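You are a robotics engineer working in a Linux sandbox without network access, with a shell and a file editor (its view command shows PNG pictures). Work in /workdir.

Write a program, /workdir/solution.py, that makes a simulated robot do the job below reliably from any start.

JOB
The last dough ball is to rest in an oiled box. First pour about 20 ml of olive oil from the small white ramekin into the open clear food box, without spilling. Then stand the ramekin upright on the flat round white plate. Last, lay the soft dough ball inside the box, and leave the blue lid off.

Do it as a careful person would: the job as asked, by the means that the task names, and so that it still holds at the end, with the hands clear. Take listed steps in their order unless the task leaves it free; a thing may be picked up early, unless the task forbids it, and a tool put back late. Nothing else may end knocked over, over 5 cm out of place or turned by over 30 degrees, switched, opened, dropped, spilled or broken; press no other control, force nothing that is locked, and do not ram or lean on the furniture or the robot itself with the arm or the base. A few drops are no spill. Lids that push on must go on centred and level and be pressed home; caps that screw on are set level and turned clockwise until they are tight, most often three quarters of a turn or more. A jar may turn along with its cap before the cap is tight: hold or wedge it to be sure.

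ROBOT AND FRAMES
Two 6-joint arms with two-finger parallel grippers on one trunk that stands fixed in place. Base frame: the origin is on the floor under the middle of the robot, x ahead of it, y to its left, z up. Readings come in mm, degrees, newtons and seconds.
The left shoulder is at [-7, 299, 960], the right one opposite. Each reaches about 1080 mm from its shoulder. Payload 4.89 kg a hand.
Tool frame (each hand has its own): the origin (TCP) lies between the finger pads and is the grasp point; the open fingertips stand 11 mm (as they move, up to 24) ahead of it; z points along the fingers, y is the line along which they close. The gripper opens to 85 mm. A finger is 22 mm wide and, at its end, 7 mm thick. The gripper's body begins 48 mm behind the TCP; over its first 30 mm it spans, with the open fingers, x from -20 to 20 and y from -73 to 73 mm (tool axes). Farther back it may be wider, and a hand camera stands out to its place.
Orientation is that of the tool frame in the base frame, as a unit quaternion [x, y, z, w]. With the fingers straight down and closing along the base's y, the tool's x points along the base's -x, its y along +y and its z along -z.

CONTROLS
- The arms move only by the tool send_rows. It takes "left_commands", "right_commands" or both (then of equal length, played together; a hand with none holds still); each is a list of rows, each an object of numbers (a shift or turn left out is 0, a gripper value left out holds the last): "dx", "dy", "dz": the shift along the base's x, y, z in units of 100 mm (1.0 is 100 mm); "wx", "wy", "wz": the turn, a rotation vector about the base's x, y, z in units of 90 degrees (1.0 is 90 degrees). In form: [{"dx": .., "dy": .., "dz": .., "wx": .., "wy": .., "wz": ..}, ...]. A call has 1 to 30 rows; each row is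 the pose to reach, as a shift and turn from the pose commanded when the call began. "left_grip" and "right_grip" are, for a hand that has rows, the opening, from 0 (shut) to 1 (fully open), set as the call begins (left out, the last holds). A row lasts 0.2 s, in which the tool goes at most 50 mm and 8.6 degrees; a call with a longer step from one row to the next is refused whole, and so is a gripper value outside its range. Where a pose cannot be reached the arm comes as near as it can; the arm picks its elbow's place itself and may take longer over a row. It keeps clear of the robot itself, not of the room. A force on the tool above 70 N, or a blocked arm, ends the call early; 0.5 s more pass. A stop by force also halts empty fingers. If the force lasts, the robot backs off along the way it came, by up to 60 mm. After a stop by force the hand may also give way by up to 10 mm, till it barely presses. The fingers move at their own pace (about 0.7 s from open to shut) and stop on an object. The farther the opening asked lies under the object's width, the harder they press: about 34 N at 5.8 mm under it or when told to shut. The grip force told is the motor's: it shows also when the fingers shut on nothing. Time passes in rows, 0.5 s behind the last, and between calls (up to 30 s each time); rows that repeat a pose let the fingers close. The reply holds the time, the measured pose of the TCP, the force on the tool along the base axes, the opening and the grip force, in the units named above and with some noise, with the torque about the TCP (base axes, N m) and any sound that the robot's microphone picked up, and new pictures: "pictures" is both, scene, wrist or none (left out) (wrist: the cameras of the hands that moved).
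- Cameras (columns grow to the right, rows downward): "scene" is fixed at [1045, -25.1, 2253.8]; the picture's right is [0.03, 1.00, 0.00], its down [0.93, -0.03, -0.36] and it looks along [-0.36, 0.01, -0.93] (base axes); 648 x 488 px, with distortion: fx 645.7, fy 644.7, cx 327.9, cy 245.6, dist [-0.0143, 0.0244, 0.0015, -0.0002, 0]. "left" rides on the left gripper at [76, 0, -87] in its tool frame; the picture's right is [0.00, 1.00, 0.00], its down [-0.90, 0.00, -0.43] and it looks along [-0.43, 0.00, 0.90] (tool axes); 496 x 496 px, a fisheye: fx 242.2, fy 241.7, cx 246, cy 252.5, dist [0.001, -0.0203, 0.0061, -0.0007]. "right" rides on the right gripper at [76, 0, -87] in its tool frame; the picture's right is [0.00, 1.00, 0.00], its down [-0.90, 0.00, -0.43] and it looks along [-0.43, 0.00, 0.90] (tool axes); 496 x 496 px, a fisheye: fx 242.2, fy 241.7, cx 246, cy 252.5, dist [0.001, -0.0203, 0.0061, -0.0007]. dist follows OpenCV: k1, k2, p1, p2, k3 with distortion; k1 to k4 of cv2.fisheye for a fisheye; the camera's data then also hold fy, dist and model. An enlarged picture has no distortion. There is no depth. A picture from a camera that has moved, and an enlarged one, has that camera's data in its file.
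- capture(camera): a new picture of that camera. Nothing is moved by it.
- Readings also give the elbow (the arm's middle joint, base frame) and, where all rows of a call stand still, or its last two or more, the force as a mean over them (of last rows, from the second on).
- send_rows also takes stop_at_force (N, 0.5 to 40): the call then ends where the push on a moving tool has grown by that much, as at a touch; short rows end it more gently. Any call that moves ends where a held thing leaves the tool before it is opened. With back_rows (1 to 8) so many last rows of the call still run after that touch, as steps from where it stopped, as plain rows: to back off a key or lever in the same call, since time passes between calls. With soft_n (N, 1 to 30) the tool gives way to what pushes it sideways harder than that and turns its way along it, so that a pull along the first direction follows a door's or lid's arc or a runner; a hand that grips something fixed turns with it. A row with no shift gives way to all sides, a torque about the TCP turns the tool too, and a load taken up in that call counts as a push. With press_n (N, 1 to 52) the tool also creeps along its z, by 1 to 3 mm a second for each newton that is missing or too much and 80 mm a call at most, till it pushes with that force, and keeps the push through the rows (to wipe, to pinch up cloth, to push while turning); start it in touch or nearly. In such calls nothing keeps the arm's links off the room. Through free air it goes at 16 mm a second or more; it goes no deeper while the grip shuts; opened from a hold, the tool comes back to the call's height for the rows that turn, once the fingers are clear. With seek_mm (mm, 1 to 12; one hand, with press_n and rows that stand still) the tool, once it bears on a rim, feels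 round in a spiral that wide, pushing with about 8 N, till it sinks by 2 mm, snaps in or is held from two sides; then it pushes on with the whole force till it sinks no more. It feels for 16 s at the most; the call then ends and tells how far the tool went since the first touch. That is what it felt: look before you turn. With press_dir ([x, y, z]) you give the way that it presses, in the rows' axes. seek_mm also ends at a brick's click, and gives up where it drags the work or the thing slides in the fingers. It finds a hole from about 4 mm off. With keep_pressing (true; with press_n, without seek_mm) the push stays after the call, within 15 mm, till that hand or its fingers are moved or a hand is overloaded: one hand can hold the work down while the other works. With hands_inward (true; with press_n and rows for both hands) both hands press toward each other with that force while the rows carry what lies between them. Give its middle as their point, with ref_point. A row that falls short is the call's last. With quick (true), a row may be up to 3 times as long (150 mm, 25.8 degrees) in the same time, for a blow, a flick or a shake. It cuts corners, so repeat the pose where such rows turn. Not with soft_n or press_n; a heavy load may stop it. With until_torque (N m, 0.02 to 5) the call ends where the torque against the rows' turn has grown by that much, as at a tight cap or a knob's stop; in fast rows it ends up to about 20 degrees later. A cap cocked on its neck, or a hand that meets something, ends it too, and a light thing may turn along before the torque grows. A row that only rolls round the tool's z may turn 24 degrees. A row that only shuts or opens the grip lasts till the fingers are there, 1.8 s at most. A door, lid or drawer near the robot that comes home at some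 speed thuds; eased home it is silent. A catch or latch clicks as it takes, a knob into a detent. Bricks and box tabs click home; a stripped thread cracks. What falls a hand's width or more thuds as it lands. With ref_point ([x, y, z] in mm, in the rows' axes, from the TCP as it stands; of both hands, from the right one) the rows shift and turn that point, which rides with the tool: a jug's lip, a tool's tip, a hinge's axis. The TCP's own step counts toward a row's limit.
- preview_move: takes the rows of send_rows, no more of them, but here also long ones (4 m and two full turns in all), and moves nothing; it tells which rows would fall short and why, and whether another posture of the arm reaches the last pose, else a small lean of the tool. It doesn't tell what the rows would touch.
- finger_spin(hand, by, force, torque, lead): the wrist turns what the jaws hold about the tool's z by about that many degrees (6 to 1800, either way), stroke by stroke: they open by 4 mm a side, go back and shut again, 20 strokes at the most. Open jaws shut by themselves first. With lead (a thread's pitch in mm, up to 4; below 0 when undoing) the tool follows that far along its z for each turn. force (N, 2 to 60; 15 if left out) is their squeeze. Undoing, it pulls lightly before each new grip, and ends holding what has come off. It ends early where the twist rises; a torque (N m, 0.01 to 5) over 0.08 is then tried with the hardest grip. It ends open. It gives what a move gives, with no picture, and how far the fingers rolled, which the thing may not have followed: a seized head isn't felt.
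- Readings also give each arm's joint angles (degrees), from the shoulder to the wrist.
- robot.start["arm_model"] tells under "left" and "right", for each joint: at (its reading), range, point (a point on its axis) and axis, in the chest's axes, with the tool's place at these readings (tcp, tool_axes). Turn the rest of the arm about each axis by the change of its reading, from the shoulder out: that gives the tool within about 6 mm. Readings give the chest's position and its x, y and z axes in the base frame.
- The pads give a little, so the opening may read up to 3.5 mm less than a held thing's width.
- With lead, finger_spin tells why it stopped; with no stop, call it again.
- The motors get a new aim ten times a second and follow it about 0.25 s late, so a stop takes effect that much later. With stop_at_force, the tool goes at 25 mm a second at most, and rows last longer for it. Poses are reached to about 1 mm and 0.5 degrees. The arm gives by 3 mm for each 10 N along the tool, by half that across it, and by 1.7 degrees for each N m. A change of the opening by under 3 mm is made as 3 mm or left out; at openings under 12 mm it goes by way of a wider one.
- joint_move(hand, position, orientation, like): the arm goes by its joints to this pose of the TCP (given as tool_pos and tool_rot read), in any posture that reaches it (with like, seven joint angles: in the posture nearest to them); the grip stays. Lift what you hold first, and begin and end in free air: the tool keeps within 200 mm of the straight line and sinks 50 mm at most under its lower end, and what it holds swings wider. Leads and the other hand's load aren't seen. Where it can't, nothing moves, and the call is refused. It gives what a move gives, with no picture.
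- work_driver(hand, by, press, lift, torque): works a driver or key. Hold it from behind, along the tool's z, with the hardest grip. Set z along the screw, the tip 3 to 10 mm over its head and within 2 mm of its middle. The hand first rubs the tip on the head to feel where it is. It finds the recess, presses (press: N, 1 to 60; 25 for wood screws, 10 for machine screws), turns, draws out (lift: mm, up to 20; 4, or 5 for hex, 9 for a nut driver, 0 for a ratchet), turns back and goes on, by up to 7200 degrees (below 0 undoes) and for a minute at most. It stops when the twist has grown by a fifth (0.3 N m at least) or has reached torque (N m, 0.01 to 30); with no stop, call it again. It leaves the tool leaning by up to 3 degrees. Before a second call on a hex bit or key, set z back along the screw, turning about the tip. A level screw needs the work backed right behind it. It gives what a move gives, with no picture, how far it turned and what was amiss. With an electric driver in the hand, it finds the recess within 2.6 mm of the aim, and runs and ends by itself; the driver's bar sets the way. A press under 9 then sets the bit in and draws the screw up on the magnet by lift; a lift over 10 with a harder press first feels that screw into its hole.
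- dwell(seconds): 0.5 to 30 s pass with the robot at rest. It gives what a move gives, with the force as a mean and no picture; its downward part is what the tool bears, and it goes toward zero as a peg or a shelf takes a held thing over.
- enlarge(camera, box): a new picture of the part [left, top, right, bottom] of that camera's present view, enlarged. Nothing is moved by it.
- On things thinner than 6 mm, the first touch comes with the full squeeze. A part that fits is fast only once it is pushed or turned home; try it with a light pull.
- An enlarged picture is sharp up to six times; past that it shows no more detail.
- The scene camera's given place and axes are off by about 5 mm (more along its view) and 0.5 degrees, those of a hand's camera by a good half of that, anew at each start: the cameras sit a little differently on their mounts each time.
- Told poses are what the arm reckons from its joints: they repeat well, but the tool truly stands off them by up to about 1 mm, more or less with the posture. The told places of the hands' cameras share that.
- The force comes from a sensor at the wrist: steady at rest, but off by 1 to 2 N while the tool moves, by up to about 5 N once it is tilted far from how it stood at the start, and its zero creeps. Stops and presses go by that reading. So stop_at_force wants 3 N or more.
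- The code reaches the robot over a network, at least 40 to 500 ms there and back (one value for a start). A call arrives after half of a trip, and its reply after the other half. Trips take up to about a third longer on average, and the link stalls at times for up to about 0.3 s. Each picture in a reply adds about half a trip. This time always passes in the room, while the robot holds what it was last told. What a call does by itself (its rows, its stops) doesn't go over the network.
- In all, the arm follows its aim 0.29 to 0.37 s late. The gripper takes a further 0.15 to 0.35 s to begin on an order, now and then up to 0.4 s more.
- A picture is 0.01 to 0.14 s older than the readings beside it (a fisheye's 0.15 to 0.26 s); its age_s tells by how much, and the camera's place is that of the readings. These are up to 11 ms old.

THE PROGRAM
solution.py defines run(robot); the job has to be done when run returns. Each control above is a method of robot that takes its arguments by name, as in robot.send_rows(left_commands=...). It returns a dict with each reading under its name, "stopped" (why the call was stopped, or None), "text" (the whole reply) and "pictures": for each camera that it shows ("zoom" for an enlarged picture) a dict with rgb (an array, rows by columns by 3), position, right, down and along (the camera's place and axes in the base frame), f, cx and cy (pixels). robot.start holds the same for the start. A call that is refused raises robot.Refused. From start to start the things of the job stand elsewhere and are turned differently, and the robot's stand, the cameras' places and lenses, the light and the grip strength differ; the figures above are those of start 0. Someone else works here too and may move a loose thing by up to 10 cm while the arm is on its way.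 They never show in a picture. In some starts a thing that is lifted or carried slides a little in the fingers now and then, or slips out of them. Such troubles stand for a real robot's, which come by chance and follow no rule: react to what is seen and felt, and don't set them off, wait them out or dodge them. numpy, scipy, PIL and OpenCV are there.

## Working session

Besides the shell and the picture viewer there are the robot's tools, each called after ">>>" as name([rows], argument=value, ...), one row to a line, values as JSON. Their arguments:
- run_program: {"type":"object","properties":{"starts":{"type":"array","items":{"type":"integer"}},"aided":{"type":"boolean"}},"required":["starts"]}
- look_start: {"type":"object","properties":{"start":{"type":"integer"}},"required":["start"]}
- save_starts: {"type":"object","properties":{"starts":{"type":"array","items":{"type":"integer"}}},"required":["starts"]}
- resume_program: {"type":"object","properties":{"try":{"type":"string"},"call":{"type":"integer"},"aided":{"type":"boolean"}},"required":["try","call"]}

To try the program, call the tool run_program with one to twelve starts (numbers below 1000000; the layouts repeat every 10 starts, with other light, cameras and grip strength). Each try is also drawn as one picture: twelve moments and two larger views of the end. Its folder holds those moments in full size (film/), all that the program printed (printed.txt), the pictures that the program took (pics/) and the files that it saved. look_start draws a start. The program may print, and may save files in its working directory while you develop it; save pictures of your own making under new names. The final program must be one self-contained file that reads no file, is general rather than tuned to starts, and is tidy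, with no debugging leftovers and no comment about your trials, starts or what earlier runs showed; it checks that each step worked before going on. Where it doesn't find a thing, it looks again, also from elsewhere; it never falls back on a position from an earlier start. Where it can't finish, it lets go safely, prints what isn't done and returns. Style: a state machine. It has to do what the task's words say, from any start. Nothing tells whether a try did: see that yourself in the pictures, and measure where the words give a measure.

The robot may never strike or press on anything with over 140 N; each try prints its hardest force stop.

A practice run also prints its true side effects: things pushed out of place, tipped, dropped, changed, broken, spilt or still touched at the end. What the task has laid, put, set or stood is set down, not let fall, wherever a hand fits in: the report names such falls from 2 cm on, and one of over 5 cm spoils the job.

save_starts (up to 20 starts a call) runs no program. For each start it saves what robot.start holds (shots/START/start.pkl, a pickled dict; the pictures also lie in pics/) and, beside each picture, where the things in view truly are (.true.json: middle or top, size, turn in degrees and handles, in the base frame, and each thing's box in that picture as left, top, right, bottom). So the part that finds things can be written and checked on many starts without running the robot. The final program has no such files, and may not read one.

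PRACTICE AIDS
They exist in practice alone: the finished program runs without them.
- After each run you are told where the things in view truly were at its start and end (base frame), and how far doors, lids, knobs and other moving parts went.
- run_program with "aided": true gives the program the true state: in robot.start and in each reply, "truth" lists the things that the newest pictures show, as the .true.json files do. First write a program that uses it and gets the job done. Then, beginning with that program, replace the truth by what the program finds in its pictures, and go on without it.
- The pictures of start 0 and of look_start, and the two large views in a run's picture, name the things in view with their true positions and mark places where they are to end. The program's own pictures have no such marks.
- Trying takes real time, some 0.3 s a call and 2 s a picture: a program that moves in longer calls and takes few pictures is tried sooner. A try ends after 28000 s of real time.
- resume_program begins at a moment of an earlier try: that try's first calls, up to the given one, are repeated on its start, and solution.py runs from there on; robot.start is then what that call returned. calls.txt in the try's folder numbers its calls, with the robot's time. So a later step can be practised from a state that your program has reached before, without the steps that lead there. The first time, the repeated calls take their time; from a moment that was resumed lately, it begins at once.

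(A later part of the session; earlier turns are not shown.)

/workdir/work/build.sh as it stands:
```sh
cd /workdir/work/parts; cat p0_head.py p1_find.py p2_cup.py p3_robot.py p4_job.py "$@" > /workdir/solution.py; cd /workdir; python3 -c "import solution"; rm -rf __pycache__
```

>>> run_program(starts=[360,333,315,323,369,303,325,346,310,511])

```text
start 360: the program ran to its end; ended at 352 s after 226 calls; force stops 0; side effects: none; picture: runs/051_start360/film.png
truly, at the start (base frame, mm): oil ramekin middle [679.0, 12.0, 923.0], turned 70.0 degrees; food box middle [607.0, -184.0, 934.0], turned -2.0 degrees; side plate middle [650.0, 230.0, 910.0], turned -90.0 degrees; dough ball middle [885.0, -229.0, 917.0]
truly, at the end (base frame, mm): oil ramekin middle [650.0, 232.0, 929.0], turned 70.0 degrees; food box middle [607.0, -184.0, 934.0], turned -2.0 degrees; side plate middle [650.0, 230.0, 910.0], turned -90.0 degrees; dough ball middle [608.0, -182.0, 921.0]; lid middle [650.0, -450.0, 918.0], turned -90.0 degrees
truly, parts that move: kitchen scale tare button slides from 0 (shut) to 2 (open) mm: -0 at the start, -0 to -0 on the way, -0 at the end
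scenario 6
Setback: the ramekin has slid too far in the fingers.
Oil poured: 20.0 of 39.7 ml.
All done.

start 333: the program ran to its end; ended at 238 s after 163 calls; force stops 0; side effects: none; picture: runs/051_start333/film.png
truly, at the start (base frame, mm): oil ramekin middle [736.0, 69.0, 923.0], turned 163.0 degrees; food box middle [686.0, -149.0, 934.0], turned 82.0 degrees; side plate middle [632.0, 326.0, 910.0], turned 87.0 degrees; dough ball middle [935.0, -279.0, 917.0]; lid middle [700.0, -500.0, 918.0], turned -90.0 degrees
truly, at the end (base frame, mm): oil ramekin middle [632.0, 325.0, 929.0], turned 170.0 degrees; food box middle [688.0, -148.0, 934.0], turned 82.0 degrees; side plate middle [632.0, 326.0, 910.0], turned 87.0 degrees; dough ball middle [689.0, -148.0, 920.0]
scenario 6
Oil poured: 20.5 of 38.7 ml.
All done.

start 315: the program ran to its end; ended at 242 s after 163 calls; force stops 0; side effects: none; picture: runs/051_start315/film.png
truly, at the start (base frame, mm): oil ramekin middle [715.0, 61.0, 923.0], turned -57.0 degrees; food box middle [641.0, -173.0, 934.0], turned 168.0 degrees; side plate middle [641.0, 320.0, 910.0], turned 6.0 degrees; dough ball middle [935.0, -179.0, 917.0]; lid middle [700.0, -400.0, 918.0], turned -90.0 degrees
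truly, at the end (base frame, mm): oil ramekin middle [640.0, 321.0, 929.0], turned -55.0 degrees; food box middle [641.0, -173.0, 934.0], turned 168.0 degrees; side plate middle [641.0, 320.0, 910.0], turned 6.0 degrees; dough ball middle [643.0, -172.0, 922.0]
truly, parts that move: kitchen scale tare button slides from 0 (shut) to 2 (open) mm: -0 at the start, -0 to -0 on the way, -0 at the end
scenario 6
Oil poured: 21.2 of 41.1 ml.
All done.

start 323: the program ran to its end; ended at 277 s after 184 calls; force stops 0; side effects: none; picture: runs/051_start323/film.png
truly, at the start (base frame, mm): oil ramekin middle [736.0, 69.0, 923.0], turned 163.0 degrees; food box middle [686.0, -149.0, 934.0], turned 82.0 degrees; side plate middle [632.0, 326.0, 910.0], turned 87.0 degrees; dough ball middle [935.0, -279.0, 917.0]
truly, at the end (base frame, mm): oil ramekin middle [636.0, 326.0, 929.0], turned 172.0 degrees; food box middle [686.0, -149.0, 934.0], turned 82.0 degrees; side plate middle [632.0, 326.0, 910.0], turned 87.0 degrees; dough ball middle [688.0, -146.0, 922.0]
scenario 5
Oil poured: 21.6 of 38.5 ml.
All done.

start 369: the program ran to its end; ended at 291 s after 182 calls; force stops 0; side effects: none; picture: runs/051_start369/film.png
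truly, at the start (base frame, mm): oil ramekin middle [676.0, -26.0, 923.0], turned 159.0 degrees; food box middle [609.0, -253.0, 934.0], turned 49.0 degrees; side plate middle [650.0, 180.0, 910.0], turned -90.0 degrees; dough ball middle [885.0, -279.0, 917.0]; lid middle [650.0, -500.0, 918.0], turned -90.0 degrees
truly, at the end (base frame, mm): oil ramekin middle [646.0, 179.0, 929.0], turned 157.0 degrees; food box middle [609.0, -253.0, 934.0], turned 49.0 degrees; side plate middle [650.0, 180.0, 910.0], turned -90.0 degrees; dough ball middle [610.0, -254.0, 920.0]; lid middle [650.0, -500.0, 918.0], turned -90.0 degrees
scenario 5
Oil poured: 20.9 of 38.6 ml.
All done.

start 303: the program ran to its end; ended at 251 s after 170 calls; force stops 0; side effects: none; picture: runs/051_start303/film.png
truly, at the start (base frame, mm): oil ramekin middle [736.0, 69.0, 923.0], turned 163.0 degrees; food box middle [686.0, -149.0, 934.0], turned 82.0 degrees; side plate middle [632.0, 326.0, 910.0], turned 87.0 degrees; dough ball middle [935.0, -279.0, 917.0]; lid middle [700.0, -500.0, 918.0], turned -90.0 degrees
truly, at the end (base frame, mm): oil ramekin middle [634.0, 333.0, 929.0], turned 166.0 degrees; food box middle [689.0, -147.0, 934.0], turned 82.0 degrees; side plate middle [632.0, 326.0, 910.0], turned 87.0 degrees; dough ball middle [691.0, -144.0, 922.0]
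truly, parts that move: kitchen scale tare button slides from 0 (shut) to 2 (open) mm: -0 at the start, -0 to -0 on the way, -0 at the end
scenario 3
Oil poured: 20.4 of 38.5 ml.
All done.

start 325: the program ran to its end; ended at 311 s after 180 calls; force stops 0; side effects: none; picture: runs/051_start325/film.png
truly, at the start (base frame, mm): oil ramekin middle [715.0, 61.0, 923.0], turned -57.0 degrees; food box middle [641.0, -173.0, 934.0], turned 168.0 degrees; side plate middle [641.0, 320.0, 910.0], turned 6.0 degrees; dough ball middle [935.0, -179.0, 917.0]; lid middle [700.0, -400.0, 918.0], turned -90.0 degrees
truly, at the end (base frame, mm): oil ramekin middle [640.0, 321.0, 929.0], turned -59.0 degrees; food box middle [643.0, -173.0, 934.0], turned 168.0 degrees; side plate middle [641.0, 320.0, 910.0], turned 6.0 degrees; dough ball middle [648.0, -172.0, 920.0]
scenario 7
Oil poured: 20.5 of 38.6 ml.
All done.

start 346: the program ran to its end; ended at 414 s after 238 calls; force stops 0; side effects: none; picture: runs/051_start346/film.png
truly, at the start (base frame, mm): oil ramekin middle [642.0, -6.0, 923.0], turned 94.0 degrees; food box middle [639.0, -205.0, 934.0], turned 79.0 degrees; side plate middle [607.0, 240.0, 910.0], turned 89.0 degrees; dough ball middle [885.0, -229.0, 917.0]; lid middle [650.0, -450.0, 918.0], turned -90.0 degrees
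truly, at the end (base frame, mm): oil ramekin middle [608.0, 241.0, 929.0], turned 98.0 degrees; food box middle [639.0, -205.0, 934.0], turned 79.0 degrees; side plate middle [607.0, 240.0, 910.0], turned 89.0 degrees; dough ball middle [639.0, -200.0, 920.0]; lid middle [650.0, -450.0, 918.0], turned -90.0 degrees
truly, parts that move: kitchen scale tare button slides from 0 (shut) to 2 (open) mm: -0 at the start, -0 to -0 on the way, -0 at the end
scenario 0
Setback: the ramekin is not between the fingers.
Setback: the dough did not come up.
Oil poured: 20.2 of 40.8 ml.
All done.

start 310: the program ran to its end; ended at 452 s after 263 calls; force stops 0; side effects: none; picture: runs/051_start310/film.png
truly, at the start (base frame, mm): oil ramekin middle [679.0, 12.0, 923.0], turned 70.0 degrees; food box middle [607.0, -184.0, 934.0], turned -2.0 degrees; side plate middle [650.0, 230.0, 910.0], turned -90.0 degrees; dough ball middle [885.0, -229.0, 917.0]; lid middle [650.0, -450.0, 918.0], turned -90.0 degrees
truly, at the end (base frame, mm): oil ramekin middle [651.0, 230.0, 929.0], turned 62.0 degrees; food box middle [607.0, -184.0, 934.0], turned -2.0 degrees; side plate middle [650.0, 230.0, 910.0], turned -90.0 degrees; dough ball middle [605.0, -182.0, 920.0]; lid middle [650.0, -450.0, 918.0], turned -90.0 degrees
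truly, parts that move: kitchen scale tare button slides from 0 (shut) to 2 (open) mm: -0 at the start, -0 to -0 on the way, -0 at the end
scenario 1
Setback: injected.
Setback: injected.
Oil poured: 20.2 of 37.8 ml.
All done.

start 511: the program ran to its end; ended at 441 s after 285 calls; force stops 0; side effects: none; picture: runs/051_start511/film.png
truly, at the start (base frame, mm): oil ramekin middle [590.0, 100.0, 923.0], turned -90.0 degrees; food box middle [535.0, -72.0, 934.0], turned 77.0 degrees; side plate middle [563.0, 269.0, 910.0], turned -83.0 degrees; dough ball middle [835.0, -179.0, 917.0]; basil sprig middle [762.0, 413.0, 997.0], turned -111.0 degrees; basil sprig middle [720.0, 476.0, 989.0], turned -85.0 degrees; lid middle [600.0, -400.0, 918.0], turned -90.0 degrees; basil sprig middle [753.0, 504.0, 999.0], turned -103.0 degrees; basil sprig middle [827.0, 444.0, 986.0], turned -92.0 degrees; serving spoon middle [881.0, 299.0, 955.0], turned -87.0 degrees
truly, at the end (base frame, mm): oil ramekin middle [563.0, 267.0, 929.0], turned -83.0 degrees; food box middle [535.0, -72.0, 934.0], turned 76.0 degrees; side plate middle [563.0, 269.0, 910.0], turned -83.0 degrees; dough ball middle [531.0, -70.0, 921.0]; lid middle [600.0, -400.0, 918.0], turned -90.0 degrees; basil sprig middle [720.0, 476.0, 989.0], turned -85.0 degrees; basil sprig middle [762.0, 413.0, 997.0], turned -111.0 degrees; basil sprig middle [753.0, 504.0, 999.0], turned -103.0 degrees
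truly, parts that move: kitchen scale tare button slides from 0 (shut) to 2 (open) mm: -0 at the start, -0 to -0 on the way, -0 at the end
scenario 2
Oil poured: 18.8 of 38.3 ml.
All done.
```

```bash
cd /workdir; sh work/build.sh; wc -l solution.py; awk 'length>118{print FILENAME": "FNR": "length}' solution.py; grep -n -i -E "inject|development|debug|open\(|pickle|truth|start [0-9]|earlier run|trial|TODO" solution.py; python3 - <<'E'
import ast,re,collections
src=open('solution.py').read()
t=ast.parse(src)
words=collections.Counter(re.findall(r'[A-Za-z_][A-Za-z_0-9]*',src))
names=set()
for n in ast.walk(t):
    if isinstance(n,(ast.FunctionDef,ast.ClassDef)): names.add(n.name)
    if isinstance(n,ast.Name) and isinstance(n.ctx,ast.Store): names.add(n.id)
    if isinstance(n,ast.Attribute) and isinstance(n.ctx,ast.Store): names.add(n.attr)
    if isinstance(n,ast.alias): names.add((n.asname or n.name))
print('used once:',[n for n in names if words[n]<2])
E
python3 -m pyflakes solution.py 2>&1 | head; cp solution.py work/solution_v051.py; cp -r work/parts work/parts_v051; md5sum solution.py; python3 -c "
import random; random.seed(9173)
print([random.randrange(100,99999)*10+i%10 for i in range(36)])"
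```

```text
1249 solution.py
used once: []
python3.13: No module named pyflakes
adb9834a6acc1b9a03501f9d48e7f59d  solution.py
[241310, 670091, 800082, 974443, 810294, 152145, 76416, 224617, 855898, 99429, 331820, 968041, 68032, 254143, 641014, 786355, 794596, 48447, 639108, 214929, 351340, 830941, 178882, 392243, 140594, 22225, 257506, 432567, 309158, 235369, 461000, 822901, 37282, 468423, 463694, 956145]
```

>>> run_program(starts=[241310,670091,800082,974443,810294,152145,76416,224617,855898,99429,331820,968041])

```text
start 241310: the program ran to its end; ended at 209 s after 149 calls; force stops 0; side effects: none; picture: runs/052_start241310/film.png
truly, at the start (base frame, mm): oil ramekin middle [679.0, 12.0, 923.0], turned 70.0 degrees; food box middle [607.0, -184.0, 934.0], turned -2.0 degrees; side plate middle [650.0, 230.0, 910.0], turned -90.0 degrees; dough ball middle [885.0, -229.0, 917.0]
truly, at the end (base frame, mm): oil ramekin middle [650.0, 235.0, 929.0], turned 74.0 degrees; food box middle [607.0, -184.0, 934.0], turned -2.0 degrees; side plate middle [650.0, 230.0, 910.0], turned -90.0 degrees; dough ball middle [608.0, -182.0, 921.0]; lid middle [650.0, -450.0, 918.0], turned -90.0 degrees
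truly, parts that move: kitchen scale tare button slides from 0 (shut) to 2 (open) mm: -0 at the start, -0 to -0 on the way, -0 at the end
Oil poured: 19.1 of 39.3 ml.
All done.

start 670091: the program ran to its end; ended at 215 s after 144 calls; force stops 0; side effects: none; picture: runs/052_start670091/film.png
truly, at the start (base frame, mm): oil ramekin middle [590.0, 100.0, 923.0], turned -90.0 degrees; food box middle [535.0, -72.0, 934.0], turned 76.0 degrees; side plate middle [563.0, 269.0, 910.0], turned -83.0 degrees; dough ball middle [835.0, -179.0, 917.0]; lid middle [600.0, -400.0, 918.0], turned -90.0 degrees
truly, at the end (base frame, mm): oil ramekin middle [566.0, 273.0, 929.0], turned -89.0 degrees; food box middle [535.0, -72.0, 934.0], turned 76.0 degrees; side plate middle [563.0, 269.0, 910.0], turned -83.0 degrees; dough ball middle [537.0, -68.0, 925.0]; lid middle [600.0, -400.0, 918.0], turned -90.0 degrees; basil sprig middle [720.0, 476.0, 989.0], turned -85.0 degrees; basil sprig middle [762.0, 413.0, 997.0], turned -111.0 degrees; basil sprig middle [753.0, 504.0, 999.0], turned -103.0 degrees
truly, parts that move: kitchen scale tare button slides from 0 (shut) to 2 (open) mm: -0 at the start, -0 to -0 on the way, -0 at the end
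Oil poured: 20.1 of 38.7 ml.
All done.

start 800082: the program ran to its end; ended at 283 s after 154 calls; force stops 0; side effects: none; picture: runs/052_start800082/film.png
truly, at the start (base frame, mm): oil ramekin middle [666.0, 70.0, 923.0], turned -66.0 degrees; food box middle [653.0, -129.0, 934.0], turned -33.0 degrees; side plate middle [645.0, 308.0, 910.0], turned -90.0 degrees; dough ball middle [935.0, -229.0, 917.0]; basil sprig middle [820.0, 426.0, 989.0], turned -85.0 degrees; basil sprig middle [862.0, 363.0, 997.0], turned -111.0 degrees
truly, at the end (base frame, mm): oil ramekin middle [645.0, 310.0, 929.0], turned -61.0 degrees; food box middle [657.0, -130.0, 934.0], turned -33.0 degrees; side plate middle [645.0, 308.0, 910.0], turned -90.0 degrees; dough ball middle [655.0, -133.0, 922.0]
Oil poured: 18.9 of 38.5 ml.
All done.

start 974443: the program ran to its end; ended at 209 s after 147 calls; force stops 0; side effects: none; picture: runs/052_start974443/film.png
truly, at the start (base frame, mm): oil ramekin middle [736.0, 69.0, 923.0], turned 163.0 degrees; food box middle [686.0, -149.0, 934.0], turned 82.0 degrees; side plate middle [632.0, 326.0, 910.0], turned 87.0 degrees; dough ball middle [935.0, -279.0, 917.0]; lid middle [700.0, -500.0, 918.0], turned -90.0 degrees
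truly, at the end (base frame, mm): oil ramekin middle [633.0, 327.0, 929.0], turned 160.0 degrees; food box middle [688.0, -148.0, 934.0], turned 82.0 degrees; side plate middle [632.0, 326.0, 910.0], turned 87.0 degrees; dough ball middle [691.0, -150.0, 922.0]
truly, parts that move: kitchen scale tare button slides from 0 (shut) to 2 (open) mm: -0 at the start, -0 to -0 on the way, -0 at the end
Oil poured: 20.4 of 38.9 ml.
All done.

start 810294: the program ran to its end; ended at 226 s after 146 calls; force stops 0; side effects: none; picture: runs/052_start810294/film.png
truly, at the start (base frame, mm): oil ramekin middle [682.0, 78.0, 923.0], turned 179.0 degrees; food box middle [591.0, -130.0, 934.0], turned -54.0 degrees; side plate middle [580.0, 417.0, 910.0], turned 174.0 degrees; dough ball middle [885.0, -179.0, 917.0]
truly, at the end (base frame, mm): oil ramekin middle [578.0, 420.0, 929.0], turned -175.0 degrees; food box middle [591.0, -130.0, 934.0], turned -54.0 degrees; side plate middle [580.0, 417.0, 910.0], turned 174.0 degrees; dough ball middle [592.0, -131.0, 921.0]; lid middle [650.0, -400.0, 918.0], turned -90.0 degrees
truly, parts that move: kitchen scale tare button slides from 0 (shut) to 2 (open) mm: -0 at the start, -0 to -0 on the way, -0 at the end
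Oil poured: 21.7 of 37.9 ml.
All done.

start 152145: the program ran to its end; ended at 270 s after 149 calls; force stops 0; side effects: none; picture: runs/052_start152145/film.png
truly, at the start (base frame, mm): oil ramekin middle [715.0, 61.0, 923.0], turned -57.0 degrees; food box middle [641.0, -173.0, 934.0], turned 168.0 degrees; side plate middle [641.0, 320.0, 910.0], turned 6.0 degrees; dough ball middle [935.0, -179.0, 917.0]
truly, at the end (base frame, mm): oil ramekin middle [645.0, 323.0, 929.0], turned -61.0 degrees; food box middle [643.0, -172.0, 934.0], turned 168.0 degrees; side plate middle [641.0, 320.0, 910.0], turned 6.0 degrees; dough ball middle [643.0, -168.0, 922.0]
truly, parts that move: kitchen scale tare button slides from 0 (shut) to 2 (open) mm: -0 at the start, -0 to -0 on the way, -0 at the end
Oil poured: 20.3 of 39.2 ml.
All done.

start 76416: the program ran to its end; ended at 221 s after 145 calls; force stops 0; side effects: none; picture: runs/052_start76416/film.png
truly, at the start (base frame, mm): oil ramekin middle [642.0, -6.0, 923.0], turned 94.0 degrees; food box middle [639.0, -205.0, 934.0], turned 79.0 degrees; side plate middle [607.0, 240.0, 910.0], turned 89.0 degrees; dough ball middle [885.0, -229.0, 917.0]
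truly, at the end (base frame, mm): oil ramekin middle [608.0, 242.0, 929.0], turned 98.0 degrees; food box middle [639.0, -205.0, 934.0], turned 79.0 degrees; side plate middle [607.0, 240.0, 910.0], turned 89.0 degrees; dough ball middle [639.0, -205.0, 921.0]; lid middle [650.0, -450.0, 918.0], turned -90.0 degrees
truly, parts that move: kitchen scale tare button slides from 0 (shut) to 2 (open) mm: -0 at the start, -0 to -0 on the way, -0 at the end
Oil poured: 19.1 of 38.7 ml.
All done.

start 224617: the program ran to its end; ended at 270 s after 144 calls; force stops 0; side effects: none; picture: runs/052_start224617/film.png
truly, at the start (base frame, mm): oil ramekin middle [615.0, -43.0, 923.0], turned 78.0 degrees; food box middle [547.0, -254.0, 934.0], turned 10.0 degrees; side plate middle [527.0, 199.0, 910.0], turned 96.0 degrees; dough ball middle [835.0, -279.0, 917.0]; lid middle [600.0, -500.0, 918.0], turned -90.0 degrees
truly, at the end (base frame, mm): oil ramekin middle [526.0, 200.0, 929.0], turned 79.0 degrees; food box middle [547.0, -254.0, 934.0], turned 10.0 degrees; side plate middle [527.0, 199.0, 910.0], turned 96.0 degrees; dough ball middle [548.0, -253.0, 921.0]; lid middle [600.0, -500.0, 918.0], turned -90.0 degrees; basil sprig middle [720.0, 376.0, 989.0], turned -85.0 degrees; basil sprig middle [753.0, 404.0, 999.0], turned -103.0 degrees; basil sprig middle [762.0, 313.0, 997.0], turned -111.0 degrees
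truly, parts that move: kitchen scale tare button slides from 0 (shut) to 2 (open) mm: -0 at the start, -0 to -0 on the way, -0 at the end
Oil poured: 18.9 of 38.8 ml.
All done.

start 855898: the program ran to its end; ended at 222 s after 144 calls; force stops 0; side effects: none; picture: runs/052_start855898/film.png
truly, at the start (base frame, mm): oil ramekin middle [547.0, 222.0, 923.0], turned -145.0 degrees; food box middle [527.0, -105.0, 934.0], turned -96.0 degrees; side plate middle [524.0, 447.0, 910.0], turned 93.0 degrees; dough ball middle [835.0, -179.0, 917.0]
truly, at the end (base frame, mm): oil ramekin middle [524.0, 445.0, 929.0], turned -156.0 degrees; food box middle [527.0, -105.0, 934.0], turned -96.0 degrees; side plate middle [524.0, 447.0, 910.0], turned 93.0 degrees; dough ball middle [528.0, -106.0, 922.0]; lid middle [600.0, -400.0, 918.0], turned -90.0 degrees; basil sprig middle [720.0, 476.0, 989.0], turned -85.0 degrees; basil sprig middle [762.0, 413.0, 997.0], turned -111.0 degrees; basil sprig middle [753.0, 504.0, 999.0], turned -103.0 degrees
truly, parts that move: kitchen scale tare button slides from 0 (shut) to 2 (open) mm: -0 at the start, -0 to -0 on the way, -0 at the end
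Oil poured: 19.6 of 39.6 ml.
All done.

start 99429: the program ran to its end; ended at 202 s after 145 calls; force stops 0; side effects: none; picture: runs/052_start99429/film.png
truly, at the start (base frame, mm): oil ramekin middle [676.0, -26.0, 923.0], turned 159.0 degrees; food box middle [609.0, -253.0, 934.0], turned 49.0 degrees; side plate middle [650.0, 180.0, 910.0], turned -90.0 degrees; dough ball middle [885.0, -279.0, 917.0]; lid middle [650.0, -500.0, 918.0], turned -90.0 degrees; basil sprig middle [812.0, 313.0, 997.0], turned -111.0 degrees
truly, at the end (base frame, mm): oil ramekin middle [653.0, 178.0, 929.0], turned 154.0 degrees; food box middle [609.0, -253.0, 934.0], turned 49.0 degrees; side plate middle [650.0, 180.0, 910.0], turned -90.0 degrees; dough ball middle [611.0, -254.0, 921.0]; lid middle [650.0, -500.0, 918.0], turned -90.0 degrees
Oil poured: 20.3 of 38.5 ml.
All done.

start 331820: the program ran to its end; ended at 206 s after 145 calls; force stops 0; side effects: none; picture: runs/052_start331820/film.png
truly, at the start (base frame, mm): oil ramekin middle [679.0, 12.0, 923.0], turned 70.0 degrees; food box middle [607.0, -184.0, 934.0], turned -2.0 degrees; side plate middle [650.0, 230.0, 910.0], turned -90.0 degrees; dough ball middle [885.0, -229.0, 917.0]
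truly, at the end (base frame, mm): oil ramekin middle [649.0, 230.0, 929.0], turned 70.0 degrees; food box middle [607.0, -184.0, 934.0], turned -2.0 degrees; side plate middle [650.0, 230.0, 910.0], turned -90.0 degrees; dough ball middle [609.0, -185.0, 923.0]; lid middle [650.0, -450.0, 918.0], turned -90.0 degrees
truly, parts that move: kitchen scale tare button slides from 0 (shut) to 2 (open) mm: -0 at the start, -0 to -0 on the way, -0 at the end
Oil poured: 19.4 of 38.9 ml.
All done.

start 968041: the program ran to its end; ended at 248 s after 157 calls; force stops 0; side effects: none; picture: runs/052_start968041/film.png
truly, at the start (base frame, mm): oil ramekin middle [590.0, 100.0, 923.0], turned -90.0 degrees; food box middle [535.0, -72.0, 934.0], turned 77.0 degrees; side plate middle [563.0, 269.0, 910.0], turned -83.0 degrees; dough ball middle [835.0, -179.0, 917.0]; lid middle [600.0, -400.0, 918.0], turned -90.0 degrees
truly, at the end (base frame, mm): oil ramekin middle [563.0, 271.0, 929.0], turned -83.0 degrees; food box middle [536.0, -72.0, 934.0], turned 77.0 degrees; side plate middle [563.0, 269.0, 910.0], turned -83.0 degrees; dough ball middle [537.0, -69.0, 922.0]; lid middle [600.0, -400.0, 918.0], turned -90.0 degrees; basil sprig middle [720.0, 476.0, 989.0], turned -85.0 degrees; basil sprig middle [762.0, 413.0, 997.0], turned -111.0 degrees; basil sprig middle [753.0, 504.0, 999.0], turned -103.0 degrees
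truly, parts that move: kitchen scale tare button slides from 0 (shut) to 2 (open) mm: -0 at the start, -0 to -0 on the way, -0 at the end
Oil poured: 21.3 of 38.5 ml.
All done.
```

>>> run_program(starts=[68032,254143,641014,786355,794596,48447,639108,214929,351340,830941,178882,392243])

```text
start 68032: the program ran to its end; ended at 233 s after 146 calls; force stops 0; side effects: none; picture: runs/053_start68032/film.png
truly, at the start (base frame, mm): oil ramekin middle [666.0, 70.0, 923.0], turned -66.0 degrees; food box middle [653.0, -129.0, 934.0], turned -33.0 degrees; side plate middle [645.0, 308.0, 910.0], turned -90.0 degrees; dough ball middle [935.0, -229.0, 917.0]
truly, at the end (base frame, mm): oil ramekin middle [644.0, 310.0, 929.0], turned -67.0 degrees; food box middle [653.0, -129.0, 934.0], turned -33.0 degrees; side plate middle [645.0, 308.0, 910.0], turned -90.0 degrees; dough ball middle [656.0, -128.0, 923.0]
Oil poured: 19.9 of 39.1 ml.
All done.

start 254143: the program ran to its end; ended at 216 s after 147 calls; force stops 0; side effects: none; picture: runs/053_start254143/film.png
truly, at the start (base frame, mm): oil ramekin middle [736.0, 69.0, 923.0], turned 163.0 degrees; food box middle [686.0, -149.0, 934.0], turned 82.0 degrees; side plate middle [632.0, 326.0, 910.0], turned 87.0 degrees; dough ball middle [935.0, -279.0, 917.0]
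truly, at the end (base frame, mm): oil ramekin middle [632.0, 330.0, 929.0], turned 166.0 degrees; food box middle [686.0, -149.0, 934.0], turned 82.0 degrees; side plate middle [632.0, 326.0, 910.0], turned 87.0 degrees; dough ball middle [687.0, -148.0, 921.0]
truly, parts that move: kitchen scale tare button slides from 0 (shut) to 2 (open) mm: -0 at the start, -0 to -0 on the way, -0 at the end
Oil poured: 21.0 of 38.8 ml.
All done.

start 641014: the program ran to its end; ended at 258 s after 146 calls; force stops 0; side effects: none; picture: runs/053_start641014/film.png
truly, at the start (base frame, mm): oil ramekin middle [682.0, 78.0, 923.0], turned 179.0 degrees; food box middle [591.0, -130.0, 934.0], turned -54.0 degrees; side plate middle [580.0, 417.0, 910.0], turned 174.0 degrees; dough ball middle [885.0, -179.0, 917.0]; basil sprig middle [812.0, 413.0, 997.0], turned -111.0 degrees; basil sprig middle [770.0, 476.0, 989.0], turned -85.0 degrees; basil sprig middle [803.0, 504.0, 999.0], turned -103.0 degrees; lid middle [650.0, -400.0, 918.0], turned -90.0 degrees; basil sprig middle [877.0, 443.0, 986.0], turned -92.0 degrees; wide glass middle [825.0, 466.0, 950.0], turned -90.0 degrees; basil sprig middle [873.0, 493.0, 995.0], turned -92.0 degrees; serving spoon middle [931.0, 299.0, 955.0], turned -87.0 degrees
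truly, at the end (base frame, mm): oil ramekin middle [579.0, 417.0, 929.0], turned 179.0 degrees; food box middle [591.0, -130.0, 934.0], turned -54.0 degrees; side plate middle [580.0, 417.0, 910.0], turned 174.0 degrees; dough ball middle [589.0, -132.0, 921.0]; lid middle [650.0, -400.0, 918.0], turned -90.0 degrees
truly, parts that move: kitchen scale tare button slides from 0 (shut) to 2 (open) mm: -0 at the start, -0 to -0 on the way, -0 at the end
Oil poured: 20.8 of 38.0 ml.
All done.

start 786355: the program ran to its end; ended at 305 s after 209 calls; force stops 0; side effects: none; picture: runs/053_start786355/film.png
truly, at the start (base frame, mm): oil ramekin middle [715.0, 61.0, 923.0], turned -57.0 degrees; food box middle [641.0, -173.0, 934.0], turned 168.0 degrees; side plate middle [641.0, 320.0, 910.0], turned 6.0 degrees; dough ball middle [935.0, -179.0, 917.0]; lid middle [700.0, -400.0, 918.0], turned -90.0 degrees
truly, at the end (base frame, mm): oil ramekin middle [642.0, 324.0, 929.0], turned -59.0 degrees; food box middle [641.0, -173.0, 934.0], turned 168.0 degrees; side plate middle [641.0, 320.0, 910.0], turned 6.0 degrees; dough ball middle [646.0, -173.0, 921.0]
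truly, parts that move: kitchen scale tare button slides from 0 (shut) to 2 (open) mm: -0 at the start, -0 to -0 on the way, -0 at the end
Setback: the ramekin has slid too far in the fingers.
Oil poured: 19.8 of 37.8 ml.
All done.

start 794596: the program ran to its end; ended at 211 s after 146 calls; force stops 0; side effects: none; picture: runs/053_start794596/film.png
truly, at the start (base frame, mm): oil ramekin middle [642.0, -6.0, 923.0], turned 94.0 degrees; food box middle [639.0, -205.0, 934.0], turned 79.0 degrees; side plate middle [607.0, 240.0, 910.0], turned 89.0 degrees; dough ball middle [885.0, -229.0, 917.0]; lid middle [650.0, -450.0, 918.0], turned -90.0 degrees
truly, at the end (base frame, mm): oil ramekin middle [609.0, 244.0, 929.0], turned 97.0 degrees; food box middle [639.0, -205.0, 934.0], turned 79.0 degrees; side plate middle [607.0, 240.0, 910.0], turned 89.0 degrees; dough ball middle [641.0, -200.0, 922.0]; lid middle [650.0, -450.0, 918.0], turned -90.0 degrees
truly, parts that move: kitchen scale tare button slides from 0 (shut) to 2 (open) mm: -0 at the start, -0 to -0 on the way, -0 at the end
Oil poured: 19.6 of 39.0 ml.
All done.

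start 48447: the program ran to its end; ended at 207 s after 144 calls; force stops 0; side effects: none; picture: runs/053_start48447/film.png
truly, at the start (base frame, mm): oil ramekin middle [615.0, -43.0, 923.0], turned 78.0 degrees; food box middle [547.0, -254.0, 934.0], turned 10.0 degrees; side plate middle [527.0, 199.0, 910.0], turned 96.0 degrees; dough ball middle [835.0, -279.0, 917.0]; lid middle [600.0, -500.0, 918.0], turned -90.0 degrees; basil sprig middle [762.0, 313.0, 997.0], turned -111.0 degrees; basil sprig middle [720.0, 376.0, 989.0], turned -85.0 degrees
truly, at the end (base frame, mm): oil ramekin middle [531.0, 199.0, 929.0], turned 74.0 degrees; food box middle [547.0, -254.0, 934.0], turned 10.0 degrees; side plate middle [527.0, 199.0, 910.0], turned 96.0 degrees; dough ball middle [549.0, -256.0, 921.0]; lid middle [600.0, -500.0, 918.0], turned -90.0 degrees; basil sprig middle [720.0, 376.0, 989.0], turned -85.0 degrees; basil sprig middle [753.0, 404.0, 999.0], turned -103.0 degrees
truly, parts that move: kitchen scale tare button slides from 0 (shut) to 2 (open) mm: -0 at the start, -0 to -0 on the way, -0 at the end
Oil poured: 20.7 of 39.1 ml.
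All done.

start 639108: the program ran to its end; ended at 220 s after 144 calls; force stops 0; side effects: none; picture: runs/053_start639108/film.png
truly, at the start (base frame, mm): oil ramekin middle [547.0, 222.0, 923.0], turned -145.0 degrees; food box middle [527.0, -105.0, 934.0], turned -96.0 degrees; side plate middle [524.0, 447.0, 910.0], turned 93.0 degrees; dough ball middle [835.0, -179.0, 917.0]; basil sprig middle [762.0, 413.0, 997.0], turned -111.0 degrees; basil sprig middle [720.0, 476.0, 989.0], turned -85.0 degrees; basil sprig middle [753.0, 504.0, 999.0], turned -103.0 degrees; basil sprig middle [827.0, 444.0, 986.0], turned -92.0 degrees; serving spoon middle [881.0, 299.0, 955.0], turned -87.0 degrees; wide glass middle [775.0, 466.0, 950.0], turned -90.0 degrees
truly, at the end (base frame, mm): oil ramekin middle [525.0, 447.0, 929.0], turned -150.0 degrees; food box middle [527.0, -105.0, 934.0], turned -96.0 degrees; side plate middle [524.0, 447.0, 910.0], turned 93.0 degrees; dough ball middle [529.0, -102.0, 924.0]; lid middle [600.0, -400.0, 918.0], turned -90.0 degrees; basil sprig middle [720.0, 476.0, 989.0], turned -85.0 degrees; basil sprig middle [762.0, 413.0, 997.0], turned -111.0 degrees; basil sprig middle [753.0, 504.0, 999.0], turned -103.0 degrees
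truly, parts that move: kitchen scale tare button slides from 0 (shut) to 2 (open) mm: -0 at the start, -0 to -0 on the way, -0 at the end
Oil poured: 20.1 of 38.3 ml.
All done.

start 214929: the program ran to its end; ended at 216 s after 144 calls; force stops 0; side effects: none; picture: runs/053_start214929/film.png
truly, at the start (base frame, mm): oil ramekin middle [676.0, -26.0, 923.0], turned 159.0 degrees; food box middle [609.0, -253.0, 934.0], turned 49.0 degrees; side plate middle [650.0, 180.0, 910.0], turned -90.0 degrees; dough ball middle [885.0, -279.0, 917.0]; lid middle [650.0, -500.0, 918.0], turned -90.0 degrees
truly, at the end (base frame, mm): oil ramekin middle [649.0, 182.0, 929.0], turned 161.0 degrees; food box middle [609.0, -253.0, 934.0], turned 49.0 degrees; side plate middle [650.0, 180.0, 910.0], turned -90.0 degrees; dough ball middle [612.0, -253.0, 921.0]; lid middle [650.0, -500.0, 918.0], turned -90.0 degrees
truly, parts that move: kitchen scale tare button slides from 0 (shut) to 2 (open) mm: -0 at the start, -0 to -0 on the way, -0 at the end
Oil poured: 20.6 of 37.9 ml.
All done.

start 351340: the program ran to its end; ended at 218 s after 146 calls; force stops 0; side effects: none; picture: runs/053_start351340/film.png
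truly, at the start (base frame, mm): oil ramekin middle [679.0, 12.0, 923.0], turned 70.0 degrees; food box middle [607.0, -184.0, 934.0], turned -2.0 degrees; side plate middle [650.0, 230.0, 910.0], turned -90.0 degrees; dough ball middle [885.0, -229.0, 917.0]; lid middle [650.0, -450.0, 918.0], turned -90.0 degrees
truly, at the end (base frame, mm): oil ramekin middle [651.0, 229.0, 929.0], turned 66.0 degrees; food box middle [607.0, -184.0, 934.0], turned -2.0 degrees; side plate middle [650.0, 230.0, 910.0], turned -90.0 degrees; dough ball middle [608.0, -181.0, 923.0]; lid middle [650.0, -450.0, 918.0], turned -90.0 degrees
truly, parts that move: kitchen scale tare button slides from 0 (shut) to 2 (open) mm: -0 at the start, -0 to -0 on the way, -0 at the end
Oil poured: 19.9 of 39.6 ml.
All done.

start 830941: the program ran to its end; ended at 246 s after 144 calls; force stops 0; side effects: none; picture: runs/053_start830941/film.png
truly, at the start (base frame, mm): oil ramekin middle [590.0, 100.0, 923.0], turned -90.0 degrees; food box middle [535.0, -72.0, 934.0], turned 76.0 degrees; side plate middle [563.0, 269.0, 910.0], turned -83.0 degrees; dough ball middle [835.0, -179.0, 917.0]; lid middle [600.0, -400.0, 918.0], turned -90.0 degrees
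truly, at the end (base frame, mm): oil ramekin middle [560.0, 271.0, 929.0], turned -88.0 degrees; food box middle [535.0, -72.0, 934.0], turned 76.0 degrees; side plate middle [563.0, 269.0, 910.0], turned -83.0 degrees; dough ball middle [536.0, -73.0, 921.0]; lid middle [600.0, -400.0, 918.0], turned -90.0 degrees; basil sprig middle [720.0, 476.0, 989.0], turned -85.0 degrees; basil sprig middle [762.0, 413.0, 997.0], turned -111.0 degrees; basil sprig middle [753.0, 504.0, 999.0], turned -103.0 degrees
truly, parts that move: kitchen scale tare button slides from 0 (shut) to 2 (open) mm: -0 at the start, -0 to -0 on the way, -0 at the end
Oil poured: 19.5 of 38.9 ml.
All done.

start 178882: the program ran to its end; ended at 217 s after 146 calls; force stops 0; side effects: none; picture: runs/053_start178882/film.png
truly, at the start (base frame, mm): oil ramekin middle [666.0, 70.0, 923.0], turned -66.0 degrees; food box middle [653.0, -129.0, 934.0], turned -33.0 degrees; side plate middle [645.0, 308.0, 910.0], turned -90.0 degrees; dough ball middle [935.0, -229.0, 917.0]
truly, at the end (base frame, mm): oil ramekin middle [644.0, 312.0, 929.0], turned -63.0 degrees; food box middle [653.0, -129.0, 934.0], turned -33.0 degrees; side plate middle [645.0, 308.0, 910.0], turned -90.0 degrees; dough ball middle [653.0, -128.0, 921.0]
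truly, parts that move: kitchen scale tare button slides from 0 (shut) to 2 (open) mm: -0 at the start, -0 to -0 on the way, -0 at the end
Oil poured: 21.0 of 38.5 ml.
All done.

start 392243: the program ran to its end; ended at 253 s after 147 calls; force stops 0; side effects: none; picture: runs/053_start392243/film.png
truly, at the start (base frame, mm): oil ramekin middle [736.0, 69.0, 923.0], turned 163.0 degrees; food box middle [686.0, -149.0, 934.0], turned 82.0 degrees; side plate middle [632.0, 326.0, 910.0], turned 87.0 degrees; dough ball middle [935.0, -279.0, 917.0]
truly, at the end (base frame, mm): oil ramekin middle [631.0, 330.0, 929.0], turned 164.0 degrees; food box middle [686.0, -149.0, 934.0], turned 82.0 degrees; side plate middle [632.0, 326.0, 910.0], turned 87.0 degrees; dough ball middle [689.0, -149.0, 921.0]
truly, parts that move: kitchen scale tare button slides from 0 (shut) to 2 (open) mm: -0 at the start, -0 to -0 on the way, -0 at the end
Oil poured: 21.7 of 37.9 ml.
All done.
```

```bash
cd /workdir; cat work/endsheet.py; python3 work/endsheet.py 052; python3 work/endsheet.py 053; ls work/end*; md5sum solution.py
```

```text
import sys,glob,os,cv2,numpy as np
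run=sys.argv[1]
tiles=[]
for d in sorted(glob.glob(f'/workdir/runs/{run}_start*')):
    z=sorted(glob.glob(d+'/pics/*_zoom.png'))
    im=cv2.resize(cv2.imread(z[-1]),(300,300),interpolation=cv2.INTER_AREA)
    cv2.putText(im,d.split('start')[-1],(5,20),0,0.6,(0,0,255),2)
    tiles.append(im)
while len(tiles)%4: tiles.append(np.zeros_like(tiles[0]))
cv2.imwrite(f'/workdir/work/end_{run}.png',np.vstack([np.hstack(tiles[i:i+4]) for i in range(0,len(tiles),4)]))
tiles=[]
for d in sorted(glob.glob(f'/workdir/runs/{run}_start*')):
    f=sorted(glob.glob(d+'/film/*.png'))[-1]
    im=cv2.imread(f); h,w=im.shape[:2]
    im=cv2.resize(im[int(h*.36):int(h*.80),int(w*.12):int(w*.98)],(520,200),interpolation=cv2.INTER_AREA)
    cv2.putText(im,d.split('start')[-1],(5,20),0,0.6,(0,0,255),2)
    tiles.append(im)
while len(tiles)%3: tiles.append(np.zeros_like(tiles[0]))
cv2.imwrite(f'/workdir/work/endscene_{run}.png',np.vstack([np.hstack(tiles[i:i+3]) for i in range(0,len(tiles),3)]))
work/end_038.png
work/end_047.png
work/end_052.png
work/end_053.png
work/endscene_038.png
work/endscene_047.png
work/endscene_052.png
work/endscene_053.png
work/endsheet.py
adb9834a6acc1b9a03501f9d48e7f59d  solution.py
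```

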